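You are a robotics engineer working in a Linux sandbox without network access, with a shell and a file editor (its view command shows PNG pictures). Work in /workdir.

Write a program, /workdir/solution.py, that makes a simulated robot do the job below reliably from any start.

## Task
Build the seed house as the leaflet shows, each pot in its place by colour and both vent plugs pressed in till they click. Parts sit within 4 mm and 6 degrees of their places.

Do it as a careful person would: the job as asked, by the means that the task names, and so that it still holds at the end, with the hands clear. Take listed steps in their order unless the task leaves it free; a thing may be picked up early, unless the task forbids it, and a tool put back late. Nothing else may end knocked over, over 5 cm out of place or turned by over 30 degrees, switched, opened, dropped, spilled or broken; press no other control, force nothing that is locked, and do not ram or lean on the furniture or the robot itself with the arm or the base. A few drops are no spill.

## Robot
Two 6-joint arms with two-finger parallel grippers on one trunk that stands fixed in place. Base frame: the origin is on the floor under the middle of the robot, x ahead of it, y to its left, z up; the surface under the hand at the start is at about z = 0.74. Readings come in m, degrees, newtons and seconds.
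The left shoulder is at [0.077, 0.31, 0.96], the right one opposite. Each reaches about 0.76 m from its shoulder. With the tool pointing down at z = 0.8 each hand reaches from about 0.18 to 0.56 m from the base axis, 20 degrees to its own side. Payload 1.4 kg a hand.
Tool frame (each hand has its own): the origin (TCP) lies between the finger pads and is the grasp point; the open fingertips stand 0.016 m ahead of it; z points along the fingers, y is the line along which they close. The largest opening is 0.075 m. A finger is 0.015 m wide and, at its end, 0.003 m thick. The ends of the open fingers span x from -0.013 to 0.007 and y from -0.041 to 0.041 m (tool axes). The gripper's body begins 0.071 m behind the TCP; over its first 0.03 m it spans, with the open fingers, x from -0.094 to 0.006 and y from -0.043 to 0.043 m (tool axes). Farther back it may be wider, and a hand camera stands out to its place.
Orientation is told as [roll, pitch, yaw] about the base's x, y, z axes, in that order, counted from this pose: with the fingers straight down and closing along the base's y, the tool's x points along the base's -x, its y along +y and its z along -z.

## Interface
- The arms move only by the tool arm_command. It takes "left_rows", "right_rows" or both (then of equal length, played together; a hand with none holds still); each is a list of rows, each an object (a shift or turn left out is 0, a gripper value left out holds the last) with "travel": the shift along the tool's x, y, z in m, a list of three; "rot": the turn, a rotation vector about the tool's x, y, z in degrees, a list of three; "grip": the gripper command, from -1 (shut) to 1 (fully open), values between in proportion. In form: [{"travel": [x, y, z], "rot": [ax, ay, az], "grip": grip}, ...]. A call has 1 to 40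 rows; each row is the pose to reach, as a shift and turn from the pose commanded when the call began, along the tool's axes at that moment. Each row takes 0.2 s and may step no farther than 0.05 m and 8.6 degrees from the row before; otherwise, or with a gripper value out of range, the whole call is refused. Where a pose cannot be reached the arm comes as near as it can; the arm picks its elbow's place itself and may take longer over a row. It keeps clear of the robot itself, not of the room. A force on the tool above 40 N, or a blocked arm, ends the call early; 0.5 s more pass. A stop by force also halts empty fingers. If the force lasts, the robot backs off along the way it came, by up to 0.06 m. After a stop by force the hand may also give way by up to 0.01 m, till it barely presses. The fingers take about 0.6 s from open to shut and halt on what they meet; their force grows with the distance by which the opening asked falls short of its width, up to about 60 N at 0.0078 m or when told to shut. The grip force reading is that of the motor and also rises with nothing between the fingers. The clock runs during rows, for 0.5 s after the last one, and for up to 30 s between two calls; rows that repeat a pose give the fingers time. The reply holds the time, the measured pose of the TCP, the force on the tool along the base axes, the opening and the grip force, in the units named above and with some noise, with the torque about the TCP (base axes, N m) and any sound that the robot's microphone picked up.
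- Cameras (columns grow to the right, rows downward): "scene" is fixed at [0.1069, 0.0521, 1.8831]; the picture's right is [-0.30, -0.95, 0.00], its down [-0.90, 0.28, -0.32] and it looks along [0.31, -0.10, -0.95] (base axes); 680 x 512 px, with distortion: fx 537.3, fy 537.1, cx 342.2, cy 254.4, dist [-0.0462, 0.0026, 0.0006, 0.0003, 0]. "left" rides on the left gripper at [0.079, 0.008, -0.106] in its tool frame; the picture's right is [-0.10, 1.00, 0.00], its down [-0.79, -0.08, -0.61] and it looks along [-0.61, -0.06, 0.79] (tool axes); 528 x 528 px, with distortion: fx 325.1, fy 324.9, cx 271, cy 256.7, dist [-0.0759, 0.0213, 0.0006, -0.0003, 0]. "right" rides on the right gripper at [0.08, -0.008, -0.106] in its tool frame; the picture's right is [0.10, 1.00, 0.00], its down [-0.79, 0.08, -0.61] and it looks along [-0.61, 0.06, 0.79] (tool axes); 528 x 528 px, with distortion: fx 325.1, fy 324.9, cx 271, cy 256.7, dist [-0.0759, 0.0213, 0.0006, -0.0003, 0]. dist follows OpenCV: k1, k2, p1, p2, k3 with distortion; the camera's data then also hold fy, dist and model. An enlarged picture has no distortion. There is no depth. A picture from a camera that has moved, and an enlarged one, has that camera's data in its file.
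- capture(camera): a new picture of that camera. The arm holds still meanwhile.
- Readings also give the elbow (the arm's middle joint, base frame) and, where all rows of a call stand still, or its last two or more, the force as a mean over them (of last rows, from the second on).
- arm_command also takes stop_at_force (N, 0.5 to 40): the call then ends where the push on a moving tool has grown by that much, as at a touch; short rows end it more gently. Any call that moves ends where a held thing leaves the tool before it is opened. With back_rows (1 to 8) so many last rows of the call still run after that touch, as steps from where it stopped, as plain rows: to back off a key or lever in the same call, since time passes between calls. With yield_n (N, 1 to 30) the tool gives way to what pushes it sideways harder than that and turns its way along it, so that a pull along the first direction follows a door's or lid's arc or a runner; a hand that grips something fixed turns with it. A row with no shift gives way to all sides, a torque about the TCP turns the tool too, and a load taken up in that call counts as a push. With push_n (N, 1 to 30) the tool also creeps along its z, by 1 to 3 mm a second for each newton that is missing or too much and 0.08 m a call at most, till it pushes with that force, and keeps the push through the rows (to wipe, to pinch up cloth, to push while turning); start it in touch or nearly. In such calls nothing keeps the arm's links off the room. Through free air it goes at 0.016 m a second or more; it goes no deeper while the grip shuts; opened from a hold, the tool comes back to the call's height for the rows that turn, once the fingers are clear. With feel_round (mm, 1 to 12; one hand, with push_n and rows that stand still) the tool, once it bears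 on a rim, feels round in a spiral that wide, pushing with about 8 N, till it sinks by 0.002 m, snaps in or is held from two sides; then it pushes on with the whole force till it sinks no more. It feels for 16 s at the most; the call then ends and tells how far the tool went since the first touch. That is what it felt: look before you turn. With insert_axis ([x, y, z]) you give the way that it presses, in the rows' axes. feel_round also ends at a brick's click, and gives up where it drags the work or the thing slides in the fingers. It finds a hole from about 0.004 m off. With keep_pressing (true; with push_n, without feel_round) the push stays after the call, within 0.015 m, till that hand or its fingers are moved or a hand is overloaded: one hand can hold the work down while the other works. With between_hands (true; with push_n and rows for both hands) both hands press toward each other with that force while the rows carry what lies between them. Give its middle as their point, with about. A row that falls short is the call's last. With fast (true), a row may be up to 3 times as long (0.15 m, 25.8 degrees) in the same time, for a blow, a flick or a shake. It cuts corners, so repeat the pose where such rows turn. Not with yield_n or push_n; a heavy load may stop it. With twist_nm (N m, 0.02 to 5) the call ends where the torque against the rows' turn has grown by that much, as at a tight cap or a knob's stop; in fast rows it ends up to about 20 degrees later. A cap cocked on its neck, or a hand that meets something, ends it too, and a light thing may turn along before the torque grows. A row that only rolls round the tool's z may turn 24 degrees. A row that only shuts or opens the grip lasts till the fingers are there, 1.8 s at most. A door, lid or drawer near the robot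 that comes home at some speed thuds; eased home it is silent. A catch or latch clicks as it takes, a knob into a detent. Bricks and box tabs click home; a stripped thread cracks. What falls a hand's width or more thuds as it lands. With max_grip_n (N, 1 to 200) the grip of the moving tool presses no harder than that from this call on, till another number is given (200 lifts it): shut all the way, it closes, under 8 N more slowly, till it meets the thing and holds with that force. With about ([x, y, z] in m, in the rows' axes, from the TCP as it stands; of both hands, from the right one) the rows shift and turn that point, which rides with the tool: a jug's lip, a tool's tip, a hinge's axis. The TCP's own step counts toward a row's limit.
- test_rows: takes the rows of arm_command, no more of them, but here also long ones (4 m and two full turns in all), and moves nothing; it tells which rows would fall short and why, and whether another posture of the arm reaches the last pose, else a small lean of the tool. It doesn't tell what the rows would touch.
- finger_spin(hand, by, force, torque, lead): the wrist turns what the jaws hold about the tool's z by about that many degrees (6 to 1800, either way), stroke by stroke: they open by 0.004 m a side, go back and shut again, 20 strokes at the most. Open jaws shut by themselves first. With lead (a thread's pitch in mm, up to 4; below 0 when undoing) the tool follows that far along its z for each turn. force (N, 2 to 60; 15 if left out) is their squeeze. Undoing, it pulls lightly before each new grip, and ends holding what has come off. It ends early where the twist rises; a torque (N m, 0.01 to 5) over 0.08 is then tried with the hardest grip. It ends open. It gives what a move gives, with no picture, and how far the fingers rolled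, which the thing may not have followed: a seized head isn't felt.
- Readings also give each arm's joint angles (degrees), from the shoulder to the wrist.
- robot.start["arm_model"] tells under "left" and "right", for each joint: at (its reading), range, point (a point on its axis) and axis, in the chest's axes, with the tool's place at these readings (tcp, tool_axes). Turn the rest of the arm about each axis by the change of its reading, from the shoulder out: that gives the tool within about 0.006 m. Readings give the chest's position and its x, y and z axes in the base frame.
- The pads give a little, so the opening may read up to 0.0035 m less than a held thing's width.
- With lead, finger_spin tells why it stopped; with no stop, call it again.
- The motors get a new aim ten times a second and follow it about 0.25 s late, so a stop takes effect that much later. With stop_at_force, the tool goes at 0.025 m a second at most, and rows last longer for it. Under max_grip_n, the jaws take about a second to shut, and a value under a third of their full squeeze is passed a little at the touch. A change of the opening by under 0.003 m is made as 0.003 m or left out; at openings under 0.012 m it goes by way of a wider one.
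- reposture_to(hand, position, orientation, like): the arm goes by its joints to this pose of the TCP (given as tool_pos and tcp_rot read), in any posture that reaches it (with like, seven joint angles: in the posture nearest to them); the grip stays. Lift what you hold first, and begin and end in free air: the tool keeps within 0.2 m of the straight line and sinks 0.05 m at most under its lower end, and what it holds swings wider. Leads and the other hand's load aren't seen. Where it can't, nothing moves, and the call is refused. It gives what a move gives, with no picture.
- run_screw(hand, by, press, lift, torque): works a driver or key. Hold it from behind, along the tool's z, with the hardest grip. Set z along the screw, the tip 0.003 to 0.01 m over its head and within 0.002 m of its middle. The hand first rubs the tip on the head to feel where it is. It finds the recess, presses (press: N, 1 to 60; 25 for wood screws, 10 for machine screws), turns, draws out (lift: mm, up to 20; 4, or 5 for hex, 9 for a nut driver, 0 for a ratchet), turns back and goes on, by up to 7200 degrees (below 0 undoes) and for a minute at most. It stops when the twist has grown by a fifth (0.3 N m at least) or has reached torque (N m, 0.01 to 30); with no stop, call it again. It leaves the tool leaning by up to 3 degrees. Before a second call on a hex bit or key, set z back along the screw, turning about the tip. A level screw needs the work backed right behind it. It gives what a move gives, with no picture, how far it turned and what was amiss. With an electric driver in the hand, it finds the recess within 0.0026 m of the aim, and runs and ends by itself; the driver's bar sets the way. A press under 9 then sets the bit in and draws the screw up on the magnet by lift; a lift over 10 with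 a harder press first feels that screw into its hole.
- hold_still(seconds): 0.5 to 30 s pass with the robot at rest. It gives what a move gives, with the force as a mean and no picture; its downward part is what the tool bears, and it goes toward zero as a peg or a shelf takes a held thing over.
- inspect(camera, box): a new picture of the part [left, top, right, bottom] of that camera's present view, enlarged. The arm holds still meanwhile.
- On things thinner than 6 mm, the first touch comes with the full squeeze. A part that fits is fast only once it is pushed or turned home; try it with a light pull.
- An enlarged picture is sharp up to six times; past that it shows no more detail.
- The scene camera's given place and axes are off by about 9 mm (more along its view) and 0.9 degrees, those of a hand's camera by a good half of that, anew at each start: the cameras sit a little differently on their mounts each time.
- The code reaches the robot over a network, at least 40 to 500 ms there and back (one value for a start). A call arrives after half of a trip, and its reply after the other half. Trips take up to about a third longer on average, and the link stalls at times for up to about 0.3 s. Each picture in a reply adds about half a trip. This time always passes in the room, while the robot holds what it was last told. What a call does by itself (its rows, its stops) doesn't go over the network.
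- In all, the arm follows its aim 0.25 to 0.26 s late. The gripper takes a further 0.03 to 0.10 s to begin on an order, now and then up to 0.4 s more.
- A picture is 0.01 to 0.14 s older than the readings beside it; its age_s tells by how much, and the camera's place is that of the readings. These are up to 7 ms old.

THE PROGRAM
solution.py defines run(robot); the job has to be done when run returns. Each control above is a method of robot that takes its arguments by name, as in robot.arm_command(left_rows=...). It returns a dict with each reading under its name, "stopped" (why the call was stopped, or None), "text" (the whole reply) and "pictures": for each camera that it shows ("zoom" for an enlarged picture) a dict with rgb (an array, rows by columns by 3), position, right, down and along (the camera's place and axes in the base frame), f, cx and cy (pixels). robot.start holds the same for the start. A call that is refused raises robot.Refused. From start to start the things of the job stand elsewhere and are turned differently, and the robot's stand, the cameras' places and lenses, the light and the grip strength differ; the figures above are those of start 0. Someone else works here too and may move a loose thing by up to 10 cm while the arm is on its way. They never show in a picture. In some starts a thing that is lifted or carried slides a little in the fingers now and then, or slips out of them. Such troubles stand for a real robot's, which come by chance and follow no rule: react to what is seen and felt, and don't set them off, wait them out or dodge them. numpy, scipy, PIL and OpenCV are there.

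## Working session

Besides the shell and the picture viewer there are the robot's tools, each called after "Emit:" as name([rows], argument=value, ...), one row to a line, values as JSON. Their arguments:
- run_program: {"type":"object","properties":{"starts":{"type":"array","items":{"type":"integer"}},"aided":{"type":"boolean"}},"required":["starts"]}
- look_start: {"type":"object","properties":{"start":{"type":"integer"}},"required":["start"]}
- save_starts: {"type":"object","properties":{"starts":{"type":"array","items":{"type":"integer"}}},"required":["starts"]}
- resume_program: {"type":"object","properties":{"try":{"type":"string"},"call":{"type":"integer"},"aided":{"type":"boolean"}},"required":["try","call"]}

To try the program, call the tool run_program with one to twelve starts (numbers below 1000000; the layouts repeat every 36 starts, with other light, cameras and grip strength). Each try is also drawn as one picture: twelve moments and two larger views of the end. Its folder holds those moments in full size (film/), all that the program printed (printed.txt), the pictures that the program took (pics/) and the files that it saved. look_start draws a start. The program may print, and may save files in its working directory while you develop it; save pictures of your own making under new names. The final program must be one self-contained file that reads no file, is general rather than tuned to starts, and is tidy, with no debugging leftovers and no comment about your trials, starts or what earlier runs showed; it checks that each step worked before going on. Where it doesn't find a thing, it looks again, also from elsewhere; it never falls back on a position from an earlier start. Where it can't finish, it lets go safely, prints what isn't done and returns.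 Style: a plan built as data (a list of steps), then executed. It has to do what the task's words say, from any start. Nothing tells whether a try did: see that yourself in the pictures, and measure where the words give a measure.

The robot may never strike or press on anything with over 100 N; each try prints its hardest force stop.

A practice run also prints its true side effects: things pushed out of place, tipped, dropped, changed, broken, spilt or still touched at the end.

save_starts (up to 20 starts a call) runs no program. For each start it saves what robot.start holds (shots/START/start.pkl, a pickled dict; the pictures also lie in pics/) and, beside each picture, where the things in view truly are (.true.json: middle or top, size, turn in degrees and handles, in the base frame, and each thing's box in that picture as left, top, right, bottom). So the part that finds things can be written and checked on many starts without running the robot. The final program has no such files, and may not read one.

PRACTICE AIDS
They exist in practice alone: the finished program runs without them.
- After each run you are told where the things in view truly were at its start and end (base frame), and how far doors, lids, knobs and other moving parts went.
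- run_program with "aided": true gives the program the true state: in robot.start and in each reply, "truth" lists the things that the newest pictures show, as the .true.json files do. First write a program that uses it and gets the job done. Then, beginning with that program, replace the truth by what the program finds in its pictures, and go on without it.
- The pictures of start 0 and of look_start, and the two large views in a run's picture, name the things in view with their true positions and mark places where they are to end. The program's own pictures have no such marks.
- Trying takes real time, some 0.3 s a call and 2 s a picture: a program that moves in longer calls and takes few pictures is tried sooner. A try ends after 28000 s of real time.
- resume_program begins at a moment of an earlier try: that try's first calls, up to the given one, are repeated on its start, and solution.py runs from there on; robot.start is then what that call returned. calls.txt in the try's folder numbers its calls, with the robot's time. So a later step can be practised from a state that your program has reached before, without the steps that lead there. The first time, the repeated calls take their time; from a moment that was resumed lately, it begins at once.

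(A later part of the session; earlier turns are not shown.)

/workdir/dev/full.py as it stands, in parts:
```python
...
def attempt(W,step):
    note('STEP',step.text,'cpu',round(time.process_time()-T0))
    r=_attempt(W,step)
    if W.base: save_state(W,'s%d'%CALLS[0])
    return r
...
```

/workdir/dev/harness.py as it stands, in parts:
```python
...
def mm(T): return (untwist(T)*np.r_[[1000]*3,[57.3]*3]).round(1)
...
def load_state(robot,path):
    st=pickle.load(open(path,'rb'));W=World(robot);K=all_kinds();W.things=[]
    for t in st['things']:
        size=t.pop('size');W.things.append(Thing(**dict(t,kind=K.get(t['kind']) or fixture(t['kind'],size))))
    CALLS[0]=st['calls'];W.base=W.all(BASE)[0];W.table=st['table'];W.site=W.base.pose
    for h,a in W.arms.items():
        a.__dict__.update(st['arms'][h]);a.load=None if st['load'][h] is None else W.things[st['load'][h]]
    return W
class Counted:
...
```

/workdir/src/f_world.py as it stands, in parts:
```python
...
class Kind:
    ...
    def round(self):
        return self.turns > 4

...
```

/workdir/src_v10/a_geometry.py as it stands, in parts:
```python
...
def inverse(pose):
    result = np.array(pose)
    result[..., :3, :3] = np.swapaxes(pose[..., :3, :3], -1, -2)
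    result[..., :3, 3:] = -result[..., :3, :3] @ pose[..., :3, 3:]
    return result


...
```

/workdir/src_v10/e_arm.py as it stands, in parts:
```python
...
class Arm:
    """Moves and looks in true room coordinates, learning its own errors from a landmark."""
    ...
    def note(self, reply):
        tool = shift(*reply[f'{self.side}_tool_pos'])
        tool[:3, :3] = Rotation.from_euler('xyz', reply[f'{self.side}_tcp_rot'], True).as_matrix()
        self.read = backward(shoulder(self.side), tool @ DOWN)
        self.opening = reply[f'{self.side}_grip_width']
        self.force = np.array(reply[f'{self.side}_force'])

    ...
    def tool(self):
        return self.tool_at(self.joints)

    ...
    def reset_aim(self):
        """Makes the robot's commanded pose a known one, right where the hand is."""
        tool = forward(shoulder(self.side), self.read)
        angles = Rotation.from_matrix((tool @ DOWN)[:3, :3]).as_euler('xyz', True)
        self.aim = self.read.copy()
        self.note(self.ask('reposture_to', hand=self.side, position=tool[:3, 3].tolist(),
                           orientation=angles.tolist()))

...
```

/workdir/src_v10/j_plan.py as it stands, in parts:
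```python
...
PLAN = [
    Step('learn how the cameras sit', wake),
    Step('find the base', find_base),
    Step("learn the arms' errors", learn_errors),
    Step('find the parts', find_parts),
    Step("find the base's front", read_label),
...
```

```bash
cd /workdir && sed -n 636,645p runs/057_start186/calls.txt | cut -c1-400; ls runs/057_start186 | head -50 | tr '\n' ' '; cat src/e_arm.py; cat dev/t57.py dev/mk.sh; cat dev/dips.py
```

```text
636 965.7 s inspect
637 967.6 s arm_command
638 968.6 s arm_command
639 969.6 s arm_command
640 970.6 s arm_command
641 971.6 s arm_command
642 972.6 s arm_command
643 973.6 s arm_command
644 974.6 s arm_command
645 975.6 s arm_command
calls.txt film film.png fits.pkl pics printed.txt s101.pkl s1071.pkl s1082.pkl s118.pkl s1211.pkl s1238.pkl s1239.pkl s136.pkl s154.pkl s171.pkl s195.pkl s213.pkl s230.pkl s276.pkl s301.pkl s325.pkl s349.pkl s35.pkl s54.pkl s545.pkl s57.pkl s624.pkl s67.pkl s7.pkl s84.pkl solution.py trace.txt # ---------------------------------------------------------------- one arm: calibration and motion

CAMERA_MOUNT = {'left': twist([0.0794, 0.0078, -0.1063, -0.4965, -0.5476, 1.6028]),
                'right': twist([0.0795, -0.0078, -0.1068, -0.5336, -0.4838, 1.4161])}
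# The errors of an arm: joint zeros (6), sag of shoulder and elbow (2), play of the swing joint (1),
# the camera's seat on the hand (6) and the shoulder's place (3).
ERROR_MEAN = np.r_[np.zeros(6), 0.02, 0.19, -0.16, np.zeros(9)]
ERROR_SPREAD = np.r_[0.55, 0.15, 0.2, 2.2, 1.5, 2.6, 0.03, 0.17, 0.05,
                     0.003, 0.003, 0.0056, [0.005] * 3, 0.0012, 0.001, 0.0008]
CAMERA_ERRORS = slice(9, 15)
JOINT_NOISE = np.array([0.06, 0.06, 0.06, 0.08, 0.08, 0.08])


def true_root(side, errors):
    """Where the shoulder seems to be: the tool's place reads true in one posture."""
    posture = np.array([0.6 * SIDE[side], 26.5, 65.3, 88.2, 0, -13.5 * SIDE[side]])
    right, wrong = forward(np.zeros(3), np.array([posture, posture + errors[:6]]))[:, :3, 3]
    return shoulder(side) + [-0.0026, 0.0015 * SIDE[side], -0.0016] + errors[15:] + right - wrong


def true_joints(errors, read, lead=0.0):
    """Where the joints are when they read so; lead (-1 to 1) is the way the swing last went."""
    joints = read + errors[:6]
    joints[..., 0] += errors[8] * lead
    joints[..., 1:3] += errors[6:8] * (gravity_load(read) - [8.5, 5.2])
    return joints


def stride(first, second):
    """Distance and angle between poses."""
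    step = untwist(inverse(first) @ second)
    return norm(step[..., :3]), np.degrees(norm(step[..., 3:]))


class Arm:
    """Moves and looks in true room coordinates, learning its own errors from a landmark."""

    def __init__(self, robot, side):
        self.robot, self.side = robot, side
        self.prior, self.prior_root = ERROR_MEAN.copy(), np.diag(ERROR_SPREAD)
        self.learn(np.zeros(18), np.eye(18))
        self.sightings, self.setbacks, self.clicks = [], [], 0
        self.load, self.in_hand, self.taken_from = None, None, None
        self.lead, self.told = 0.0, None
        self.note(robot.start)
        self.aim = self.read.copy()

    def learn(self, values, doubt):
        """Takes on new errors, given in units of their prior spread."""
        self.errors = self.prior + self.prior_root @ values
        self.error_doubt = self.prior_root @ doubt @ self.prior_root.T
        self.root = true_root(self.side, self.errors)
        self.mount = CAMERA_MOUNT[self.side] @ twist(self.errors[CAMERA_ERRORS])

    def ask(self, control, **arguments):
        """Calls a control of the robot and listens for a click."""
        reply = getattr(self.robot, control)(**arguments)
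        self.clicks += 'snap' in reply.get('heard', '')
        return reply

    def note(self, reply):
        tool = shift(*reply[f'{self.side}_tool_pos'])
        tool[:3, :3] = Rotation.from_euler('xyz', reply[f'{self.side}_tcp_rot'], True).as_matrix()
        self.read = backward(shoulder(self.side), tool @ DOWN)
        self.opening = reply[f'{self.side}_grip_width']
        self.force = np.array(reply[f'{self.side}_force'])

    def tool_at(self, joints):
        return forward(self.root, joints)

    def joints_for(self, tool):
        return backward(self.root, tool)

    @property
    def joints(self):
        return true_joints(self.errors, self.read, self.lead)

    @property
    def tool(self):
        return self.tool_at(self.joints)

    def readings_for(self, joints):
        read = joints - self.errors[:6]
        for _ in range(2):
            read = read + joints - true_joints(self.errors, read)
        return read

    def camera(self, errors, read, lead):
        tool = forward(true_root(self.side, errors), true_joints(errors, read, lead))
        return tool @ CAMERA_MOUNT[self.side] @ twist(errors[CAMERA_ERRORS])

    def camera_motion(self, read, lead):
        """How the camera's pose changes with each of the errors."""
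        pose = self.camera(self.errors, read, lead)
        moved = [self.camera(self.errors + step, read, lead) for step in 1e-5 * np.eye(18)]
        return 1e5 * np.moveaxis(untwist(inverse(pose) @ np.array(moved)), 0, -1)

    def jitter(self):
        """Covariance of the camera's pose that no calibration takes away."""
        poses = self.tool_at(self.joints + np.diag(JOINT_NOISE)) @ self.mount
        steps = untwist(inverse(self.tool @ self.mount) @ poses)
        return steps.T @ steps

    def ignorance(self, joints):
        """How much a landmark seen from these joint angles would tell about the errors."""
        motion = self.camera_motion(joints, 0) / np.array([0.001] * 3 + [0.003] * 3)[:, None]
        return np.linalg.slogdet(np.eye(6) + motion @ self.error_doubt @ motion.swapaxes(-1, -2))[1]

    def look(self, region=None):
        """A picture from the hand, or an enlarged region of it."""
        if region is None:
            picture = Picture(self.ask('capture', camera=self.side)['pictures'][self.side])
            self.told = picture.pose
        else:
            reply = self.ask('inspect', camera=self.side, box=[float(edge) for edge in region])
            picture = Picture(reply['pictures']['zoom'])
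        picture.pose = self.tool @ self.mount @ inverse(self.told) @ picture.pose
        motion = self.camera_motion(self.read, self.lead)
        picture.doubt = motion @ self.error_doubt @ motion.T + self.jitter()
        picture.blinds = placed(gripper_solids(self.opening), self.tool, 0.0015)
        return picture

    def solids(self):
        """What of this arm may hide things from the other hand's camera."""
        frames = link_frames(self.root, self.joints)
        return (placed(gripper_solids(self.opening) + WRIST_SOLIDS, frames[-1], 0.003)
                + placed([box((FOREARM + 0.12, 0.08, 0.09), FOREARM / 2, 0, 0.015)], frames[2]))

    def find_fingers(self, picture):
        """Learns how the camera sits on the hand from the open fingers in its picture."""
        picture.pose, picture.blinds = CAMERA_MOUNT[self.side], []
        carry = adjoint(picture.pose)
        doubt = np.diag(ERROR_SPREAD[CAMERA_ERRORS] ** 2)
        fit = fit_pose([picture], finger_shape(), np.eye(4), carry @ doubt @ carry.T)
        if fit.agreement < 0.6:
            return False
        doubt = np.linalg.inv(carry.T @ fit.information @ carry + np.linalg.inv(doubt))
        doubt += spread(0.0004, 0.0005, 0.1, 0.1)
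        self.prior[CAMERA_ERRORS] = untwist(inverse(fit.pose @ picture.pose) @ picture.pose)
        self.prior_root[CAMERA_ERRORS, CAMERA_ERRORS] = np.linalg.cholesky(doubt)
        self.learn(np.zeros(18), np.eye(18))
        return True

    def sight(self, picture, fit):
        """Notes how the landmark was seen."""
        seen = inverse(picture.pose) @ fit.pose
        carry = adjoint(inverse(seen))
        doubt = (np.linalg.inv(fit.information) * 2 + carry @ self.jitter() @ carry.T
                 + spread(0.0001, 0.0003, 0.1, 0.03))
        weight = np.linalg.inv(np.linalg.cholesky(doubt))
        self.sightings.append((self.read, self.lead, seen, weight))

    def reset_aim(self):
        """Makes the robot's commanded pose a known one, right where the hand is."""
        tool = forward(shoulder(self.side), self.read)
        angles = Rotation.from_matrix((tool @ DOWN)[:3, :3]).as_euler('xyz', True)
        self.aim = self.read.copy()
        self.note(self.ask('reposture_to', hand=self.side, position=tool[:3, 3].tolist(),
                           orientation=angles.tolist()))

    def send(self, aims, opening=None):
        """Plays joint aims as rows, one each 0.2 s."""
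        aims = np.vstack([self.aim, aims])
        swing = self.read[0]
        poses = self.tool_at(aims)
        far, angle = stride(poses[:-1], poses[1:])
        pieces = np.ceil(np.maximum(far / 0.047, angle / 8.1) + 1e-9).astype(int)
        aims = np.vstack([np.linspace(a, b, n + 1)[1:] for a, b, n in zip(aims, aims[1:], pieces)])
        grip = {} if opening is None else {'grip': float(np.clip(2 * opening / OPENING - 1, -1, 1))}
        for chunk in np.array_split(aims, (len(aims) + 39) // 40):
            steps = untwist(inverse(self.tool_at(self.aim)) @ self.tool_at(chunk))
            rows = [{'travel': step[:3].tolist(), 'rot': np.degrees(step[3:]).tolist(), **grip}
                    for step in steps]
            reply = self.ask('arm_command', **{f'{self.side}_rows': rows})
            self.note(reply)
            self.aim = chunk[-1]
            if reply['stopped'] or 'out of reach' in reply['text']:
                self.reset_aim()
                cause = reply['stopped'] or 'out of reach'
                raise Trouble(f'the {self.side} arm fell short: {cause}')
        if np.abs(aims[:, 0] - swing).max() > 2 * FRICTION_LAG[0]:
            self.lead = np.clip((self.aim[0] - self.read[0]) / 0.15, -1, 1)
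        else:
            self.lead = np.clip(self.lead - (self.read[0] - swing) / ERROR_MEAN[8], -1, 1)

    def paced(self, path, speed):
        """Joint angles along a path, one set per row, easing in and out."""
        poses = self.tool_at(path)
        far, angle = stride(poses[:-1], poses[1:])
        cost = np.r_[0, np.cumsum(np.maximum(far, angle * 0.0045) + 1e-9)]
        count = int(cost[-1] / (0.2 * speed)) + 2
        time = np.arange(1, count + 1) / count
        along = cost[-1] * (time - 0.05 * np.sin(2 * np.pi * time))
        return np.stack([np.interp(along, cost, joint) for joint in path.T], 1)

    def leading(self, joints):
        """Aims that run ahead of the wanted joint angles by the lag that friction causes."""
        reads, last = self.readings_for(joints), self.readings_for(self.joints)
        lead, aims = np.clip((self.aim - self.read) / FRICTION_LAG, -1, 1), []
        for read in reads:
            lead, last = np.clip(lead + (read - last) / 0.12, -1, 1), read
            aims.append(read + lead * (FRICTION_LAG - self.errors[8] * np.eye(6)[0]))
        return np.array(aims)

    def follow(self, paths, speed=0.16, opening=None, rest=1):
        """Runs along joint paths, pausing between them."""
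        rows = [self.paced(path, speed) for path in paths]
        rows = [part for leg in rows for part in (leg, leg[-1])] + [rows[-1][-1]] * rest
        self.send(self.leading(np.vstack(rows)), opening)

    def line(self, start, end):
        """Joint path that takes the tool straight from one pose to another."""
        steps = np.linspace(0, 1, 21)[:, None] * untwist(inverse(start) @ end)
        return self.joints_for(start @ twist(steps))

    def slide_to(self, tool, speed=0.06):
        self.follow([self.line(self.tool, tool)], speed, rest=2)

    def set_fingers(self, opening):
        self.send([self.aim] * 2, opening)

    def holds(self):
        return 0.35 * self.load.kind.width < self.opening < self.load.kind.opening - 0.012


def calibrate(arms, landmark):
    """Refits the arms' errors to all their sightings of a thing on the table; returns its pose."""
    data = [[np.array(column) for column in zip(*arm.sightings)] for arm in arms]

    def stands(values):
        return standing(*(values[-3:] * [0.01, 0.01, 1]))

    def misfit(values):
        rows = [values[:-3]]
        for arm, own, (read, lead, seen, weight) in zip(arms, values[:-3].reshape(-1, 18), data):
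            poses = arm.camera(arm.prior + arm.prior_root @ own, read, lead) @ seen
            off = (weight @ untwist(inverse(stands(values)) @ poses)[..., None])[..., 0]
            rows.append((off / (1 + norm(off)[:, None] ** 2 / 30) ** 0.3).ravel())
        return np.concatenate(rows)

    start = np.r_[np.zeros(18 * len(arms)), landmark[:2, 3] / 0.01, heading(landmark)]
    result = least_squares(misfit, start, method='lm', max_nfev=25 * len(start))
    doubt = np.linalg.inv(result.jac.T @ result.jac)
    for index, arm in enumerate(arms):
        own = slice(18 * index, 18 * index + 18)
        arm.learn(result.x[own], doubt[own, own])
    return stands(result.x)
def run(robot):
    R=Counted(robot);R.start=robot.start|robot.hold_still(seconds=0.5)
    W=load_state(R,'/workdir/runs/050_start160/s64.pkl')
    seats=[s for c,s in open_seats(W,POT,PLAN[6].places) if c=='blue']
    t=next_transfer(W,[p for p in W.all(POT) if p.colour=='blue'],seats)
    a=t.arm;a.note(R.start);a.reset_aim()
    a.load,a.in_hand,a.taken_from=t.thing,inverse(t.grip),t.thing.pose
    for step in PLAN[6:9]: attempt(W,step)
#!/bin/bash
cd /workdir; cat src/[a-y]_*.py dev/harness.py "$@" > solution.py; python3 -c "import ast;ast.parse(open('solution.py').read())"
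import glob,re,collections,sys
S=collections.defaultdict(list)
for d in sorted(glob.glob(f'runs/{sys.argv[1]}_*')):
    kind=None;n=0
    for l in open(d+'/trace.txt'):
        if ' TAKE ' in l:
            kind=re.sub(r'(blue|orange|yellow) ','',l.split('TAKE ')[1].split(' left')[0].split(' right')[0]);n=0
        elif ' dip ' in l:n+=1
        elif 'home True' in l:
            S[kind].append(n)
            if n>5: print(d,kind,n)
for k,v in S.items():print(k,sorted(collections.Counter(v).items()))
```

```bash
cd /workdir && cat > dev/t58.py <<'EOF'
_lu=line_up;LOG=[0];NLU=[0]
class Stop(BaseException): pass
def line_up(arm,mouth):
    note('  line_up at',arm.read.round(1),'aim-read',(arm.aim-arm.read).round(2));LOG[:]=[mouth]
    try: _lu(arm,mouth)
    finally: LOG[:]=[0]
    NLU[0]+=1
    if NLU[0]>=LIMIT: raise Stop
_send=Arm.send
def send(s,aims,opening=None):
    b=s.read.copy();_send(s,aims,opening)
    if not np.isscalar(LOG[0]): note('     cmd',(s.aim-b).round(2),'got',(s.read-b).round(2),'at',mm(inverse(LOG[0])@s.tool@s.in_hand),'F',s.force)
Arm.send=send
LIMIT=2
def run(robot):
    R=Counted(robot);R.start=robot.start|robot.hold_still(seconds=0.5)
    W=load_state(R,'/workdir/runs/057_start186/s624.pkl')
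    try: attempt(W,PLAN[12])
    except Stop: pass
EOF
dev/mk.sh dev/full.py dev/t58.py; grep -n "STIFFNESS\|FRICTION_LAG" src/b_kinematics.py; grep -n "= Kind(" -A3 src/c_shapes.py
```

```text
8:FRICTION_LAG = np.array([0.23, 0.92, 0.62, 0.54, 0.48, 0.44])
9:STIFFNESS = np.array([80, 80, 80, 10, 10, 10])  # N m per radian, roughly
```

Emit:
resume_program(try="057_start186", call=624)

```text
start 186: the program ran to its end; ended at 1001 s after 48 calls; force stops 1, the hardest at 40 N; side effects: sh vent0 is still touched; picture: runs/058_start186/film.png
truly, at the start (base frame, m): seed house base middle [0.446, -0.002, 0.754], turned -91.0 degrees; seedling pot middle [0.275, 0.147, 0.763], turned 137.0 degrees; seedling pot middle [0.471, 0.176, 0.763], turned -42.0 degrees; seedling pot middle [0.312, 0.266, 0.763], turned -175.0 degrees; seedling pot middle [0.493, 0.285, 0.763], turned 34.0 degrees; seedling pot middle [0.398, 0.288, 0.763], turned 96.0 degrees; seedling pot middle [0.35, 0.194, 0.763], turned 174.0 degrees; corner post middle [0.418, -0.385, 0.808], turned -74.0 degrees; corner post middle [0.468, -0.37, 0.808], turned -74.0 degrees; corner post middle [0.368, -0.4, 0.808], turned -74.0 degrees; corner post middle [0.319, -0.414, 0.808], turned -74.0 degrees; long pane middle [0.481, -0.288, 0.796], turned 13.0 degrees; long pane middle [0.473, -0.253, 0.796], turned 13.0 degrees; short pane middle [0.465, -0.218, 0.796], turned 13.0 degrees; short pane middle [0.458, -0.183, 0.796], turned 13.0 degrees; seed house roof middle [0.394, 0.481, 0.758], turned -68.0 degrees
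truly, at the end (base frame, m): seed house base middle [0.336, -0.018, 0.754], turned -90.0 degrees; seedling pot middle [0.304, -0.017, 0.773], turned 76.0 degrees; seedling pot middle [0.304, -0.081, 0.773], turned -166.0 degrees; seedling pot middle [0.305, 0.048, 0.773], turned 169.0 degrees; corner post middle [0.411, -0.123, 0.808], turned -91.0 degrees; corner post middle [0.263, 0.088, 0.808], turned -1.0 degrees; corner post middle [0.261, -0.122, 0.808], turned -1.0 degrees; corner post middle [0.413, 0.087, 0.808], turned 0.0 degrees; long pane middle [0.412, -0.018, 0.818], turned 90.0 degrees; long pane middle [0.262, -0.017, 0.818], turned 90.0 degrees; short pane middle [0.338, 0.087, 0.818], turned -1.0 degrees; short pane middle [0.336, -0.123, 0.818], turned 0.0 degrees; seed house roof middle [0.336, -0.017, 0.881], turned 89.0 degrees; vent plug middle [0.332, -0.081, 0.89], turned 89.0 degrees; vent plug middle [0.6, 0.293, 0.752], turned -75.0 degrees; pane holder middle [0.47, -0.237, 0.752], turned 13.0 degrees
```

```bash
cd /workdir; grep -v "stops so far\| fit \|STATE" runs/058_start186/trace.txt | cut -c1-190; grep -n "Kind(" -B1 -A3 src/c_shapes.py | sed -n 1,50p
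```

```text
 624 STEP set the plugs in the vents cpu 1
 624 TAKE plug left cost 0.31 lean 15 [0.56 0.2 ] -> [ 0.33 -0.08  0.87]
 630   closed 0.0205 off [-0.5  0.1  0.9 -0.1  0.3 -0. ]
 636    obs [-4.7 -0.9 14.9 -0.   0.9 -0.3] new [ 0.2 -0.1 -0.3] miss [-7.3 -0.5 -0. ] 
 637   line_up at [-54.7  40.3  64.7  57.9  -2.8   7. ] aim-read [ 0.24 -0.71 -0.66 -0.26  0.42 -0.13]
 638      cmd [ 0.    0.    0.   -1.24  0.    0.  ] got [-0.09  0.04  0.78 -1.01 -0.03 -0.  ] at [-1.7  0.2  3.  -0.1 -0.8  0. ] F [ 3.2 -3.7  1.3]
 639      cmd [ 0.   -1.22  0.   -0.78  0.    0.  ] got [-0.06 -0.18  0.3  -0.32 -0.04  0.03] at [-1.4 -0.   3.1 -0.2 -1.  -0. ] F [ 5.3 -6.8 -0.1]
 640      cmd [ 0.   -1.39  0.   -0.82  0.    0.  ] got [-0.07 -0.89  1.13 -0.85  0.02  0.  ] at [-1.8  0.   4.9 -0.2 -1.6 -0. ] F [ 5.5 -6.4  0.8]
 641      cmd [ 0.    0.    0.   -0.78  0.    0.  ] got [-0.02 -0.02  0.85 -0.83  0.01 -0.02] at [-2.1  0.1  1.3 -0.2 -1.6 -0. ] F [ 0.9 -1.  -0.3]
 642      cmd [ 0.   -1.42  0.   -0.54  0.    0.  ] got [ 0.02 -0.45  0.67 -0.61 -0.05  0.  ] at [-1.9 -0.1  1.9 -0.3 -2.  -0. ] F [ 3.2 -1.5 -0.7]
 643      cmd [ 0.   -1.49  0.   -0.45  0.    0.  ] got [-0.01 -0.47  0.36 -0.3   0.05 -0.02] at [-1.6 -0.   4.  -0.4 -2.4  0. ] F [ 4.1 -4.  -0.6]
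 644      cmd [ 0.   -1.3   0.   -0.58  0.    0.  ] got [-0.01 -0.42  0.41 -0.29 -0.03 -0.02] at [-1.7 -0.1  5.4 -0.4 -2.7  0. ] F [ 4.2 -4.6  1.1]
 645      cmd [ 0.    0.    0.   -0.78  0.    0.  ] got [-0.02 -0.01  0.92 -0.71  0.03 -0.01] at [-3.   0.1  1.3 -0.4 -2.5  0. ] F [ 1.5 -2.   0.4]
 646      cmd [ 0.   -1.59  0.   -0.81  0.    0.  ] got [-0.01 -0.6   0.56 -0.56 -0.01  0.06] at [-2.3  0.1  3.6 -0.5 -3.1 -0. ] F [ 3.2 -4.  -0.4]
 647      cmd [ 0.   -1.34  0.   -0.83  0.    0.  ] got [ 0.   -0.53  0.56 -0.73  0.01 -0.03] at [-1.  -0.1  5.4 -0.6 -3.8  0. ] F [ 4.8 -5.3  1.9]
 648      cmd [ 0.    0.    0.   -0.56  0.    0.  ] got [-0.02 -0.12  0.87 -0.76  0.01 -0.01] at [-1.7 -0.   2.4 -0.6 -3.8  0. ] F [ 3.1 -5.2  1.3]
 649      cmd [ 0.   -1.4   0.   -0.42  0.    0.  ] got [ 0.01 -0.45  0.44 -0.29 -0.04 -0.01] at [-2.  -0.1  3.9 -0.6 -4.1  0. ] F [ 4.4 -4.6  0.2]
 650      cmd [ 0.   -1.25  0.   -0.64  0.    0.  ] got [ 0.02 -0.13 -0.01 -0.06 -0.03  0.01] at [-1.5 -0.3  5.  -0.7 -4.3  0. ] F [ 5.3 -5.9  0.7]
 651      cmd [ 0.    0.    0.   -0.75  0.    0.  ] got [-0.03 -0.03  0.62 -0.49  0.02 -0.02] at [-2.3 -0.1  2.4 -0.7 -4.2  0. ] F [ 1.8 -2.   0.5]
 652      cmd [ 0.   -1.57  0.   -0.84  0.    0.  ] got [ 0.01 -0.67  0.79 -0.72  0.02 -0.02] at [-2.  -0.1  4.2 -0.7 -4.8  0.1] F [ 2.8 -2.3  0.1]
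 653      cmd [ 0.   -1.25  0.   -0.77  0.    0.  ] got [-0.04 -0.13  0.04 -0.12  0.09 -0.04] at [-1.5  0.1  5.1 -0.7 -5.   0.1] F [ 4.9 -6.5  1.4]
 655    obs [-2.5 -1.4  4.8 -0.7 -5.  -0.1] new [-0.1 -0.1  0. ] miss [-3.4 -1.2 -0. ] 
 655   line_up at [-55.   35.3  74.   49.2  -2.7   6.9] aim-read [ 0.04 -1.12 -0.04 -0.64 -0.09  0.04]
 656      cmd [ 0.    0.    0.   -1.11  0.87  0.  ] got [ 0.05  0.01  0.83 -1.05  0.12  0.12] at [-1.8 -0.9  1.3 -0.6 -5.2 -0.2] F [ 3.9 -4.9  2. ]
 657      cmd [ 0.   -1.42  0.   -0.65  0.89  0.  ] got [-0.02 -0.36  0.1  -0.05  0.11 -0.12] at [-1.5 -0.7  3.7 -0.5 -5.5 -0.1] F [ 5.1 -7.5  0.6]
 658      cmd [ 0.   -1.29  0.   -0.88  0.96  0.  ] got [-0.07 -0.66  0.71 -0.65  0.72 -0.  ] at [-1.   1.3  5.7  0.  -6.2  0.1] F [ 2.9 -3.5  0.3]
 659      cmd [ 0.    0.    0.   -0.79 -0.85  0.  ] got [-0.   -0.01  0.28 -0.41 -0.46  0.08] at [-0.7 -0.2  4.7 -0.4 -6.3 -0.1] F [ 2.5 -2.5  2.2]
 660      cmd [ 0.   -1.    0.   -0.68  0.    0.  ] got [ 0.01 -0.38  0.87 -0.8   0.06 -0.  ] at [-0.9 -0.   3.8 -0.4 -6.6 -0.1] F [ 2.8 -4.5  0.1]
 661      cmd [ 0.   -1.04  0.   -0.52  0.    0.  ] got [-0.   -0.04  0.04  0.    0.   -0.  ] at [-1.1  0.   3.9 -0.4 -6.6 -0.1] F [ 3.9 -6.4  0.7]
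 662      cmd [ 0.   -1.2   0.   -0.74  0.    0.  ] got [-0.03 -0.15  0.07 -0.14  0.09 -0.04] at [-0.6  0.1  4.8 -0.3 -6.8 -0. ] F [ 5.  -5.6  0.3]
 663      cmd [ 0.    0.    0.   -0.82  0.    0.  ] got [-0.02  0.06  0.62 -0.58  0.02 -0.01] at [-1.2  0.1  1.6 -0.3 -6.7 -0. ] F [ 0.7 -1.4  0. ]
 664      cmd [ 0.   -1.63  0.   -0.68  0.    0.  ] got [-0.01 -0.68  0.5  -0.43  0.03 -0.04] at [-0.9  0.   4.7 -0.4 -7.3  0. ] F [ 4.3 -4.4 -0.4]
 665      cmd [ 0.    0.    0.   -0.67  0.    0.  ] got [-0.01 -0.05  0.75 -0.79 -0.01 -0.01] at [-1.1 -0.   1.9 -0.4 -7.4  0. ] F [ 3.3 -3.6  1.5]
 666      cmd [ 0.   -1.57  0.   -0.42  0.    0.  ] got [-0.01 -0.58  0.22 -0.04 -0.04 -0.03] at [-1.3 -0.3  5.3 -0.5 -7.8  0. ] F [ 7.5 -9.   0.4]
 667      cmd [ 0.    0.    0.   -0.76  0.    0.  ] got [ 0.    0.05  0.83 -0.69  0.02  0.01] at [-2.6  0.   1.1 -0.5 -7.6  0. ] F [ 1.7 -0.8  0.2]
 668      cmd [ 0.   -1.65  0.   -0.76  0.    0.  ] got [ 0.03 -0.7   0.43 -0.34  0.02 -0.01] at [-2.3  0.1  4.6 -0.6 -8.2  0. ] F [ 3.4 -5.  -1. ]
 669      cmd [ 0.  0.  0. -1.  0.  0.] got [-0.03  0.12  0.74 -1.05 -0.05  0.05] at [-1.6 -0.2  0.8 -0.6 -8.4 -0. ] F [-0.6  1.4 -0.5]
 670      cmd [ 0.  -1.7  0.  -0.5  0.   0. ] got [-0.02 -0.99  0.58 -0.31  0.02 -0.06] at [-1.9 -0.3  5.7 -0.7 -9.1  0. ] F [ 3.7 -5.3  1.4]
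 671      cmd [ 0.    0.    0.   -0.81  0.    0.  ] got [ 0.02  0.01  0.65 -0.56  0.    0.03] at [-2.8 -0.1  2.7 -0.7 -9.  -0. ] F [ 2.6 -3.1  1.7]
```

```bash
cd /workdir && cat > dev/t59.py <<'EOF'
_insert=insert
def insert(W,arm,seat):
    note('before',(arm.aim-arm.read).round(2));b=arm.read.copy();arm.reset_aim();note('reset moved',(arm.read-b).round(2))
    _insert(W,arm,seat)
LIMIT=4
EOF
dev/mk.sh dev/full.py dev/t58.py dev/t59.py; grep "!" runs/057_start186/trace.txt | cut -c1-200 | sort -k3 | uniq -f2 -c | sort -rn | head
```

```text
    699  261   ! arm_command None ['stops so far: 1, the hardest at 40 N']
      8  259   ! hold_still None ['stops so far: 1, the hardest at 40 N']
      2 1223   ! arm_command None ['heard: snap', 'stops so far: 1, the hardest at 40 N']
      1  258   ! reposture_to None ['stops so far: 1, the hardest at 40 N']
      1  257   ! arm_command stopped in row 2 (right hand): the force on the tool passed its limit at 40 N (the readings are from after the stop); the commanded pose is now the measured one ['stops so far: 1,
```

Emit:
resume_program(try="057_start186", call=624)

```text
start 186: the program ran to its end; ended at 1011 s after 53 calls; force stops 0; side effects: none; picture: runs/059_start186/film.png
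truly, at the start (base frame, m): seed house base middle [0.446, -0.002, 0.754], turned -91.0 degrees; seedling pot middle [0.275, 0.147, 0.763], turned 137.0 degrees; seedling pot middle [0.471, 0.176, 0.763], turned -42.0 degrees; seedling pot middle [0.312, 0.266, 0.763], turned -175.0 degrees; seedling pot middle [0.493, 0.285, 0.763], turned 34.0 degrees; seedling pot middle [0.398, 0.288, 0.763], turned 96.0 degrees; seedling pot middle [0.35, 0.194, 0.763], turned 174.0 degrees; corner post middle [0.418, -0.385, 0.808], turned -74.0 degrees; corner post middle [0.468, -0.37, 0.808], turned -74.0 degrees; corner post middle [0.368, -0.4, 0.808], turned -74.0 degrees; corner post middle [0.319, -0.414, 0.808], turned -74.0 degrees; long pane middle [0.481, -0.288, 0.796], turned 13.0 degrees; long pane middle [0.473, -0.253, 0.796], turned 13.0 degrees; short pane middle [0.465, -0.218, 0.796], turned 13.0 degrees; short pane middle [0.458, -0.183, 0.796], turned 13.0 degrees; seed house roof middle [0.394, 0.481, 0.758], turned -68.0 degrees
truly, at the end (base frame, m): seed house base middle [0.336, -0.018, 0.754], turned -90.0 degrees; seedling pot middle [0.304, -0.017, 0.773], turned 76.0 degrees; seedling pot middle [0.304, -0.081, 0.773], turned -166.0 degrees; seedling pot middle [0.305, 0.048, 0.773], turned 169.0 degrees; seedling pot middle [0.368, -0.081, 0.773], turned -27.0 degrees; seedling pot middle [0.369, 0.047, 0.773], turned 55.0 degrees; seedling pot middle [0.368, -0.017, 0.773], turned 113.0 degrees; corner post middle [0.411, -0.123, 0.808], turned -91.0 degrees; corner post middle [0.263, 0.088, 0.809], turned -1.0 degrees; corner post middle [0.261, -0.122, 0.809], turned -1.0 degrees; corner post middle [0.413, 0.087, 0.808], turned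 0.0 degrees; long pane middle [0.412, -0.018, 0.818], turned 90.0 degrees; short pane middle [0.338, 0.087, 0.818], turned -1.0 degrees; short pane middle [0.336, -0.123, 0.818], turned 0.0 degrees; seed house roof middle [0.336, -0.017, 0.881], turned 90.0 degrees; vent plug middle [0.336, -0.086, 0.883], turned 91.0 degrees
```

```bash
cd /workdir; grep -v "stops so far\| fit \|STATE" runs/059_start186/trace.txt | cut -c1-190
```

```text
 624 STEP set the plugs in the vents cpu 0
 624 TAKE plug left cost 0.31 lean 15 [0.56 0.2 ] -> [ 0.33 -0.08  0.87]
 630   closed 0.0205 off [ 1.6 -0.4  1.  -0.  -0.1  0.2]
 633 before [-0.22 -1.1  -1.4   0.88 -0.02 -0.41]
 634 reset moved [ 0.07  0.08  0.02  0.1   0.02 -0.03]
 637    obs [-1.8 -0.4 18.2  0.   0.3 -0.3] new [ 0.3  0.  -0.2] miss [-4.8  0.1 -0. ] 
 638   line_up at [-54.6  41.5  63.   59.7  -2.8   7.1] aim-read [ 0.12 -1.78  0.88 -1.35  0.07 -0.34]
 639      cmd [ 0.    0.    0.   -1.    0.57  0.  ] got [-0.01  0.01  0.31 -0.64  0.14  0.08] at [-0.3 -0.1  3.9  0.1 -0.3 -0. ] F [ 1.7 -2.   0.3]
 640      cmd [ 0.   -1.12  0.   -0.59  0.    0.  ] got [-0.04  0.03 -0.15  0.11  0.01 -0.04] at [-0.1 -0.1  4.3  0.1 -0.3  0. ] F [-0.3  0.5 -1.8]
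 641      cmd [ 0.   -1.25  0.   -0.76  0.    0.  ] got [-0.05 -0.26  0.19 -0.52 -0.09  0.03] at [ 1.7 -0.7  5.7 -0.1 -0.9 -0. ] F [ 7.  -9.9  1.2]
 643    obs [ 1.2 -0.5  4.7 -0.1 -0.6  0. ] new [-0.  0.  0.] miss [ 0.3 -0.4  0. ] 
 644    dip [-2.1  5.5  0.1]
 646    obs [ 0.   0.3 -4.1  0.   0.1  0.1] new [ 0.1 -0.1 -0.1] miss [0.8 0.2 0. ] IN
 647    home True [ 0.7  0.1  1.5 -0.  -0.1 -0. ]
 647   let go [ 0.3 -0.7  3.6] [-0.1  0.1  1.3 -1.1 -0.1  0.1]
 651   SEATED plug [ 0.8 -0.1  0.8 -0.3  0.1  0. ]
 651 TAKE plug left cost 0.33 lean 20 [0.6 0.3] -> [0.34 0.05 0.87]
 656   closed 0.0205 off [-0.4  0.  -0.4  0.2  0.1 -0.4]
 659 before [-0.03 -1.38 -0.43  0.39  0.27  0.  ]
 660 reset moved [ 0.21  0.11 -0.06  0.05 -0.1   0.01]
 663    obs [-2.4 -0.1 17.2 -0.1  0.5 -0.2] new [ 0.1  0.  -0. ] miss [-6.2 -0.4 -0. ] 
 664   line_up at [-42.2  13.  105.   39.4  -2.3   4. ] aim-read [-0.15 -0.93  0.49 -0.63  0.24 -0.14]
 665      cmd [ 0.    1.45 -0.71  0.    0.    0.  ] got [ 0.06  0.9  -0.05  0.05 -0.06  0.09] at [ 0.2 -0.4  5.   0.  -0.7  0.1] F [-4.1  3.4 -1. ]
 666      cmd [ 0.    0.   -0.81  0.    0.    0.  ] got [ 0.05 -0.09 -0.25 -0.06 -0.01 -0.06] at [ 2.  -0.3  6.8  0.  -1.1  0.2] F [-3.2  2.6 -1.9]
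 668    obs [ 1.9 -0.4  6.7 -0.  -1.2  0.1] new [ 0. -0. -0.] miss [ 0.4 -0.5  0. ] 
 669    dip [-5.9  6.2 -0.2]
 671    obs [ 0.5  0.4 -5.  -0.   0.5  0. ] new [0. 0. 0.] miss [1.7 0.5 0. ] IN
 672    home True [ 0.9  0.3  1.5  0.1 -0.3  0.1]
 672   let go [ 4.  -3.7  1.7] [-0.1 -0.7  0.8 -0.7 -0.1 -0.1]
 676   SEATED plug [ 0.7  0.5  0.9  0.1 -0.1 -0. ]
```

```bash
cd /workdir && cat > dev/drift.py <<'EOF'
exec(open('/workdir/dev/lib.py').read())
import re
np.set_printoptions(precision=2)
R={}
for d in sorted(glob.glob('runs/05[057]_start*')):
    fs=sorted(glob.glob(d+'/s[0-9]*.pkl'),key=lambda f:int(f.split('/s')[-1][:-4]))
    for f in fs:
        st=pickle.load(open(f,'rb'))
        for h,a in st['arms'].items():
            lag=a['aim']-a['read'];n=st['calls']
            R.setdefault(min(n//100,6),[]).append(lag)
            if d.endswith(sys.argv[1]) and h=='left': print(n,h,lag,a['read'].round())
for k in sorted(R): v=np.array(R[k]);print(k,len(v),'mean',v.mean(0),'rms',v.std(0),'max',abs(v).max(0))
EOF
python3 dev/drift.py 186; cat src/b_kinematics.py; sed -n 20,75p src/a_geometry.py
```

```text
7 left [ 0.14 -0.39  0.34 -0.55 -0.35 -0.59] [ 40.  -5. 108.  65.  -0.   0.]
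35 left [-0.19 -0.91  0.27 -0.42  0.48 -0.39] [-45.  34.  66.  65.   4. -45.]
54 left [-0.38 -0.79  0.81 -0.96  0.45  0.53] [ 40.  -5. 108.  65.  -0.   1.]
57 left [-0.22  0.51  0.51 -1.02 -0.53 -0.44] [-28.  -1. 142.  -3. -26. -21.]
67 left [ 0.31 -0.63 -0.59  0.52  0.49  0.38] [ 40.  -5. 108.  64.  -0.   1.]
84 left [ 0.14 -1.1  -0.9   0.96 -0.08 -0.02] [-40.  42.  81.  57.  -1.   7.]
101 left [-0.3  -1.27 -0.53  0.47  0.07 -0.58] [-49.  53.  62.  65.   1.  28.]
118 left [ 0.23 -1.51 -0.3   0.29 -0.31  0.46] [-52.  54.  58.  58.  -2.  10.]
136 left [-0.1  -0.79 -1.02  1.02  0.29  0.08] [-44.  32.  97.  51.  -1. -26.]
154 left [-0.03 -1.2  -0.48  0.57 -0.27 -0.44] [-59.  37.  88.  55.  -0.  79.]
171 left [ 0.12 -1.25 -0.66  0.69 -0.34  0.25] [-63.  49.  68.  63.  -0.  74.]
195 left [ 0.08 -0.58  0.47  0.26 -0.34 -0.63] [ 40.  -5. 108.  64.  -1.   1.]
213 left [ 0.08 -0.58  0.47  0.26 -0.34 -0.63] [ 40.  -5. 108.  64.  -1.   1.]
230 left [ 0.08 -0.58  0.47  0.26 -0.34 -0.63] [ 40.  -5. 108.  64.  -1.   1.]
276 left [-0.13 -0.14 -0.03  0.12 -0.21 -0.35] [ 40.  -6. 109.  65.  -1.   1.]
301 left [-0.35  0.56 -0.67 -0.91 -0.88 -0.86] [ -3.  34. 100.  42. -63. -38.]
325 left [-0.32 -0.53  0.08 -0.48 -0.5  -0.61] [-16. -15. 116.  62. -30. -36.]
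349 left [-0.51 -0.48  0.43 -1.02 -0.1  -0.91] [  7. -40. 153.  44. -38. -51.]
545 left [-0.27  1.   -1.74  1.12 -0.47 -0.63] [ -28.   34.   71.   77.  -41. -110.]
624 left [ 0.46 -0.49 -1.55  0.99 -0.19  0.29] [-50.  32.  73.  67.  -7.  42.]
1071 left [-0.34 -0.39 -2.    1.37  0.24 -0.85] [-42.  19.  91.  59.   3. -24.]
1082 left [-0.29 -0.39 -0.76  1.38  0.54 -0.07] [-33.  11.  72.  73.  44.  62.]
1211 left [-0.12 -0.86 -1.4   0.76  0.35 -0.65] [-59.  38.  62.  68.  16. -54.]
1238 left [ 0.09 -0.82  0.78  0.49 -0.65 -0.13] [ 40.  -5. 108.  64.  -0.   2.]
1239 left [ 0.09 -0.82  0.78  0.49 -0.65 -0.13] [ 40.  -5. 108.  64.  -0.   2.]
0 472 mean [-0.05 -0.5   0.08 -0.14 -0.02 -0.04] rms [0.28 0.58 0.57 0.57 0.49 0.46] max [0.88 1.83 1.59 1.43 0.93 1.21]
1 368 mean [-0.09 -0.84 -0.1   0.32 -0.01 -0.03] rms [0.27 0.48 0.62 0.53 0.4  0.42] max [0.88 2.38 1.92 1.35 1.   1.21]
2 216 mean [ 0.11 -0.83  0.01  0.45 -0.12  0.  ] rms [0.26 0.44 0.62 0.34 0.41 0.43] max [0.63 1.84 1.73 1.3  0.84 0.99]
3 206 mean [-0.05 -0.55 -0.18  0.18 -0.15 -0.09] rms [0.3  0.68 0.59 0.58 0.47 0.5 ] max [1.07 1.66 1.28 1.7  0.88 1.6 ]
4 188 mean [-0.02 -0.44 -0.29  0.23 -0.09  0.01] rms [0.28 0.73 0.59 0.58 0.47 0.48] max [0.65 2.06 2.82 2.34 0.96 1.38]
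5 166 mean [-0.02 -0.52 -0.12  0.3  -0.08  0.03] rms [0.32 0.57 0.63 0.55 0.42 0.45] max [0.89 1.74 1.74 1.5  0.92 1.1 ]
6 132 mean [-0.   -0.5  -0.23  0.36 -0.07  0.01] rms [0.32 0.53 0.68 0.59 0.46 0.46] max [0.82 2.01 2.   1.86 0.95 1.55]
# ---------------------------------------------------------------- the arms' build

SIDE = {'left': 1, 'right': -1}
DOWN = turn('y', 180)
UPPER_ARM, FOREARM, ELBOW_RISE, WRIST, HAND, HAND_DROP = 0.264, 0.245, 0.06, 0.074, 0.1663, 0.044
JOINT_LOW = np.array([-110, -85, 20, -88, -88, -118])
JOINT_HIGH = np.array([110, 118, 170, 88, 88, 118])
FRICTION_LAG = np.array([0.23, 0.92, 0.62, 0.54, 0.48, 0.44])
STIFFNESS = np.array([80, 80, 80, 10, 10, 10])  # N m per radian, roughly
OPENING = 0.075


def shoulder(side):
    return np.array([0.06, 0.3 * SIDE[side], 0.96])


def link_frames(root, q):
    """Frames after each joint (swing, shoulder, elbow, pitch, yaw, roll), then the tool's."""
    steps = [shift(*root) @ turn('z', q[..., 0]),
             shift(0.02) @ turn('y', q[..., 1]),
             shift(z=UPPER_ARM) @ turn('y', q[..., 2] - 90),
             shift(FOREARM, 0, ELBOW_RISE) @ turn('y', q[..., 3]),
             shift(WRIST) @ turn('z', q[..., 4]),
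             turn('x', q[..., 5]),
             shift(HAND, 0, -HAND_DROP) @ turn('y', 90)]
    return list(itertools.accumulate(steps, np.matmul))


def forward(root, q):
    return link_frames(root, q)[-1]


def backward(root, tool):
    """Joint angles for a tool pose; out of reach, the elbow's angle runs past its limit."""
    x, y, z = (tool[..., :3, i] for i in range(3))
    wrist = tool[..., :3, 3] - HAND * z - HAND_DROP * x - root
    swing = np.arctan2(wrist[..., 1], wrist[..., 0])
    cos, sin = np.cos(swing), np.sin(swing)
    pitch = np.arctan2(-z[..., 2], z[..., 0] * cos + z[..., 1] * sin)
    out = np.hypot(wrist[..., 0], wrist[..., 1]) - 0.02 - WRIST * np.cos(pitch)
    up = wrist[..., 2] + WRIST * np.sin(pitch)
    far, lower = np.hypot(out, up), np.hypot(FOREARM, ELBOW_RISE)
    bend = np.clip((UPPER_ARM ** 2 + far ** 2 - lower ** 2) / (2 * UPPER_ARM * far), -1, 1)
    rise = np.arctan2(up, out) + np.arccos(bend)
    fore = np.arctan2(ELBOW_RISE, FOREARM) - np.arctan2(up - UPPER_ARM * np.sin(rise),
                                                        out - UPPER_ARM * np.cos(rise))
    top = np.stack([np.sin(pitch) * cos, np.sin(pitch) * sin, np.cos(pitch)], -1)
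    beyond = 10 * np.maximum(far - UPPER_ARM - lower, 0)
    return np.degrees(np.stack([
        swing, np.pi / 2 - rise, fore + rise - beyond, pitch - fore,
        np.arcsin(np.clip(z[..., 1] * cos - z[..., 0] * sin, -1, 1)),
        np.arctan2((y * top).sum(-1), -(x * top).sum(-1))], -1))


def joint_room(q):
    """Degrees left to the nearest joint limit."""
    return np.minimum(q - JOINT_LOW, JOINT_HIGH - q).min(-1)


def gravity_load(q):
    """Rough torques of the arm's own weight on shoulder and elbow."""
    fore = np.radians(q[..., 1] + q[..., 2] - 90)
    elbow = 4.9 * np.cos(fore) + 1.4 * np.sin(fore) + 1.3 * np.cos(fore + np.radians(q[..., 3]))
    return np.stack([elbow + 8.4 * np.sin(np.radians(q[..., 1])), elbow], -1)


# ---------------------------------------------------------------- geometry (m, degrees)

def shift(x=0.0, y=0.0, z=0.0):
    """Translation as a 4x4 pose; like all helpers here it also takes arrays."""
    x, y, z = np.broadcast_arrays(x, y, z)
    pose = np.tile(np.eye(4), x.shape + (1, 1))
    pose[..., 0, 3], pose[..., 1, 3], pose[..., 2, 3] = x, y, z
    return pose


def turn(axis, degrees):
    """Rotation about the axis 'x', 'y' or 'z' as a 4x4 pose."""
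    angle = np.radians(degrees)
    i, j = {'x': (1, 2), 'y': (2, 0), 'z': (0, 1)}[axis]
    pose = np.tile(np.eye(4), np.shape(angle) + (1, 1))
    pose[..., i, i] = pose[..., j, j] = np.cos(angle)
    pose[..., j, i] = np.sin(angle)
    pose[..., i, j] = -np.sin(angle)
    return pose


def inverse(pose):
    result = np.array(pose)
    result[..., :3, :3] = np.swapaxes(pose[..., :3, :3], -1, -2)
    result[..., :3, 3:] = -result[..., :3, :3] @ pose[..., :3, 3:]
    return result


def apply(pose, points):
    return np.asarray(points) @ np.swapaxes(pose[..., :3, :3], -1, -2) + (
        pose[..., None, :3, 3] if np.ndim(points) > 1 else pose[..., :3, 3])


def twist(vector):
    """Pose from a shift and a rotation vector in radians."""
    vector = np.asarray(vector, float)
    pose = shift(vector[..., 0], vector[..., 1], vector[..., 2])
    rotation = Rotation.from_rotvec(vector[..., 3:].reshape(-1, 3)).as_matrix()
    pose[..., :3, :3] = rotation.reshape(vector.shape[:-1] + (3, 3))
    return pose


def untwist(pose):
    rotation = Rotation.from_matrix(pose[..., :3, :3].reshape(-1, 3, 3)).as_rotvec()
    return np.concatenate([pose[..., :3, 3], rotation.reshape(pose.shape[:-2] + (3,))], -1)


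def adjoint(pose):
    """Carries a small twist from the frame of the pose to the frame it is given in."""
    rotation, place = pose[:3, :3], pose[:3, 3]
    return np.block([[rotation, np.cross(place, rotation.T).T], [np.zeros((3, 3)), rotation]])


def norm(vectors):
    return np.linalg.norm(vectors, axis=-1)
```

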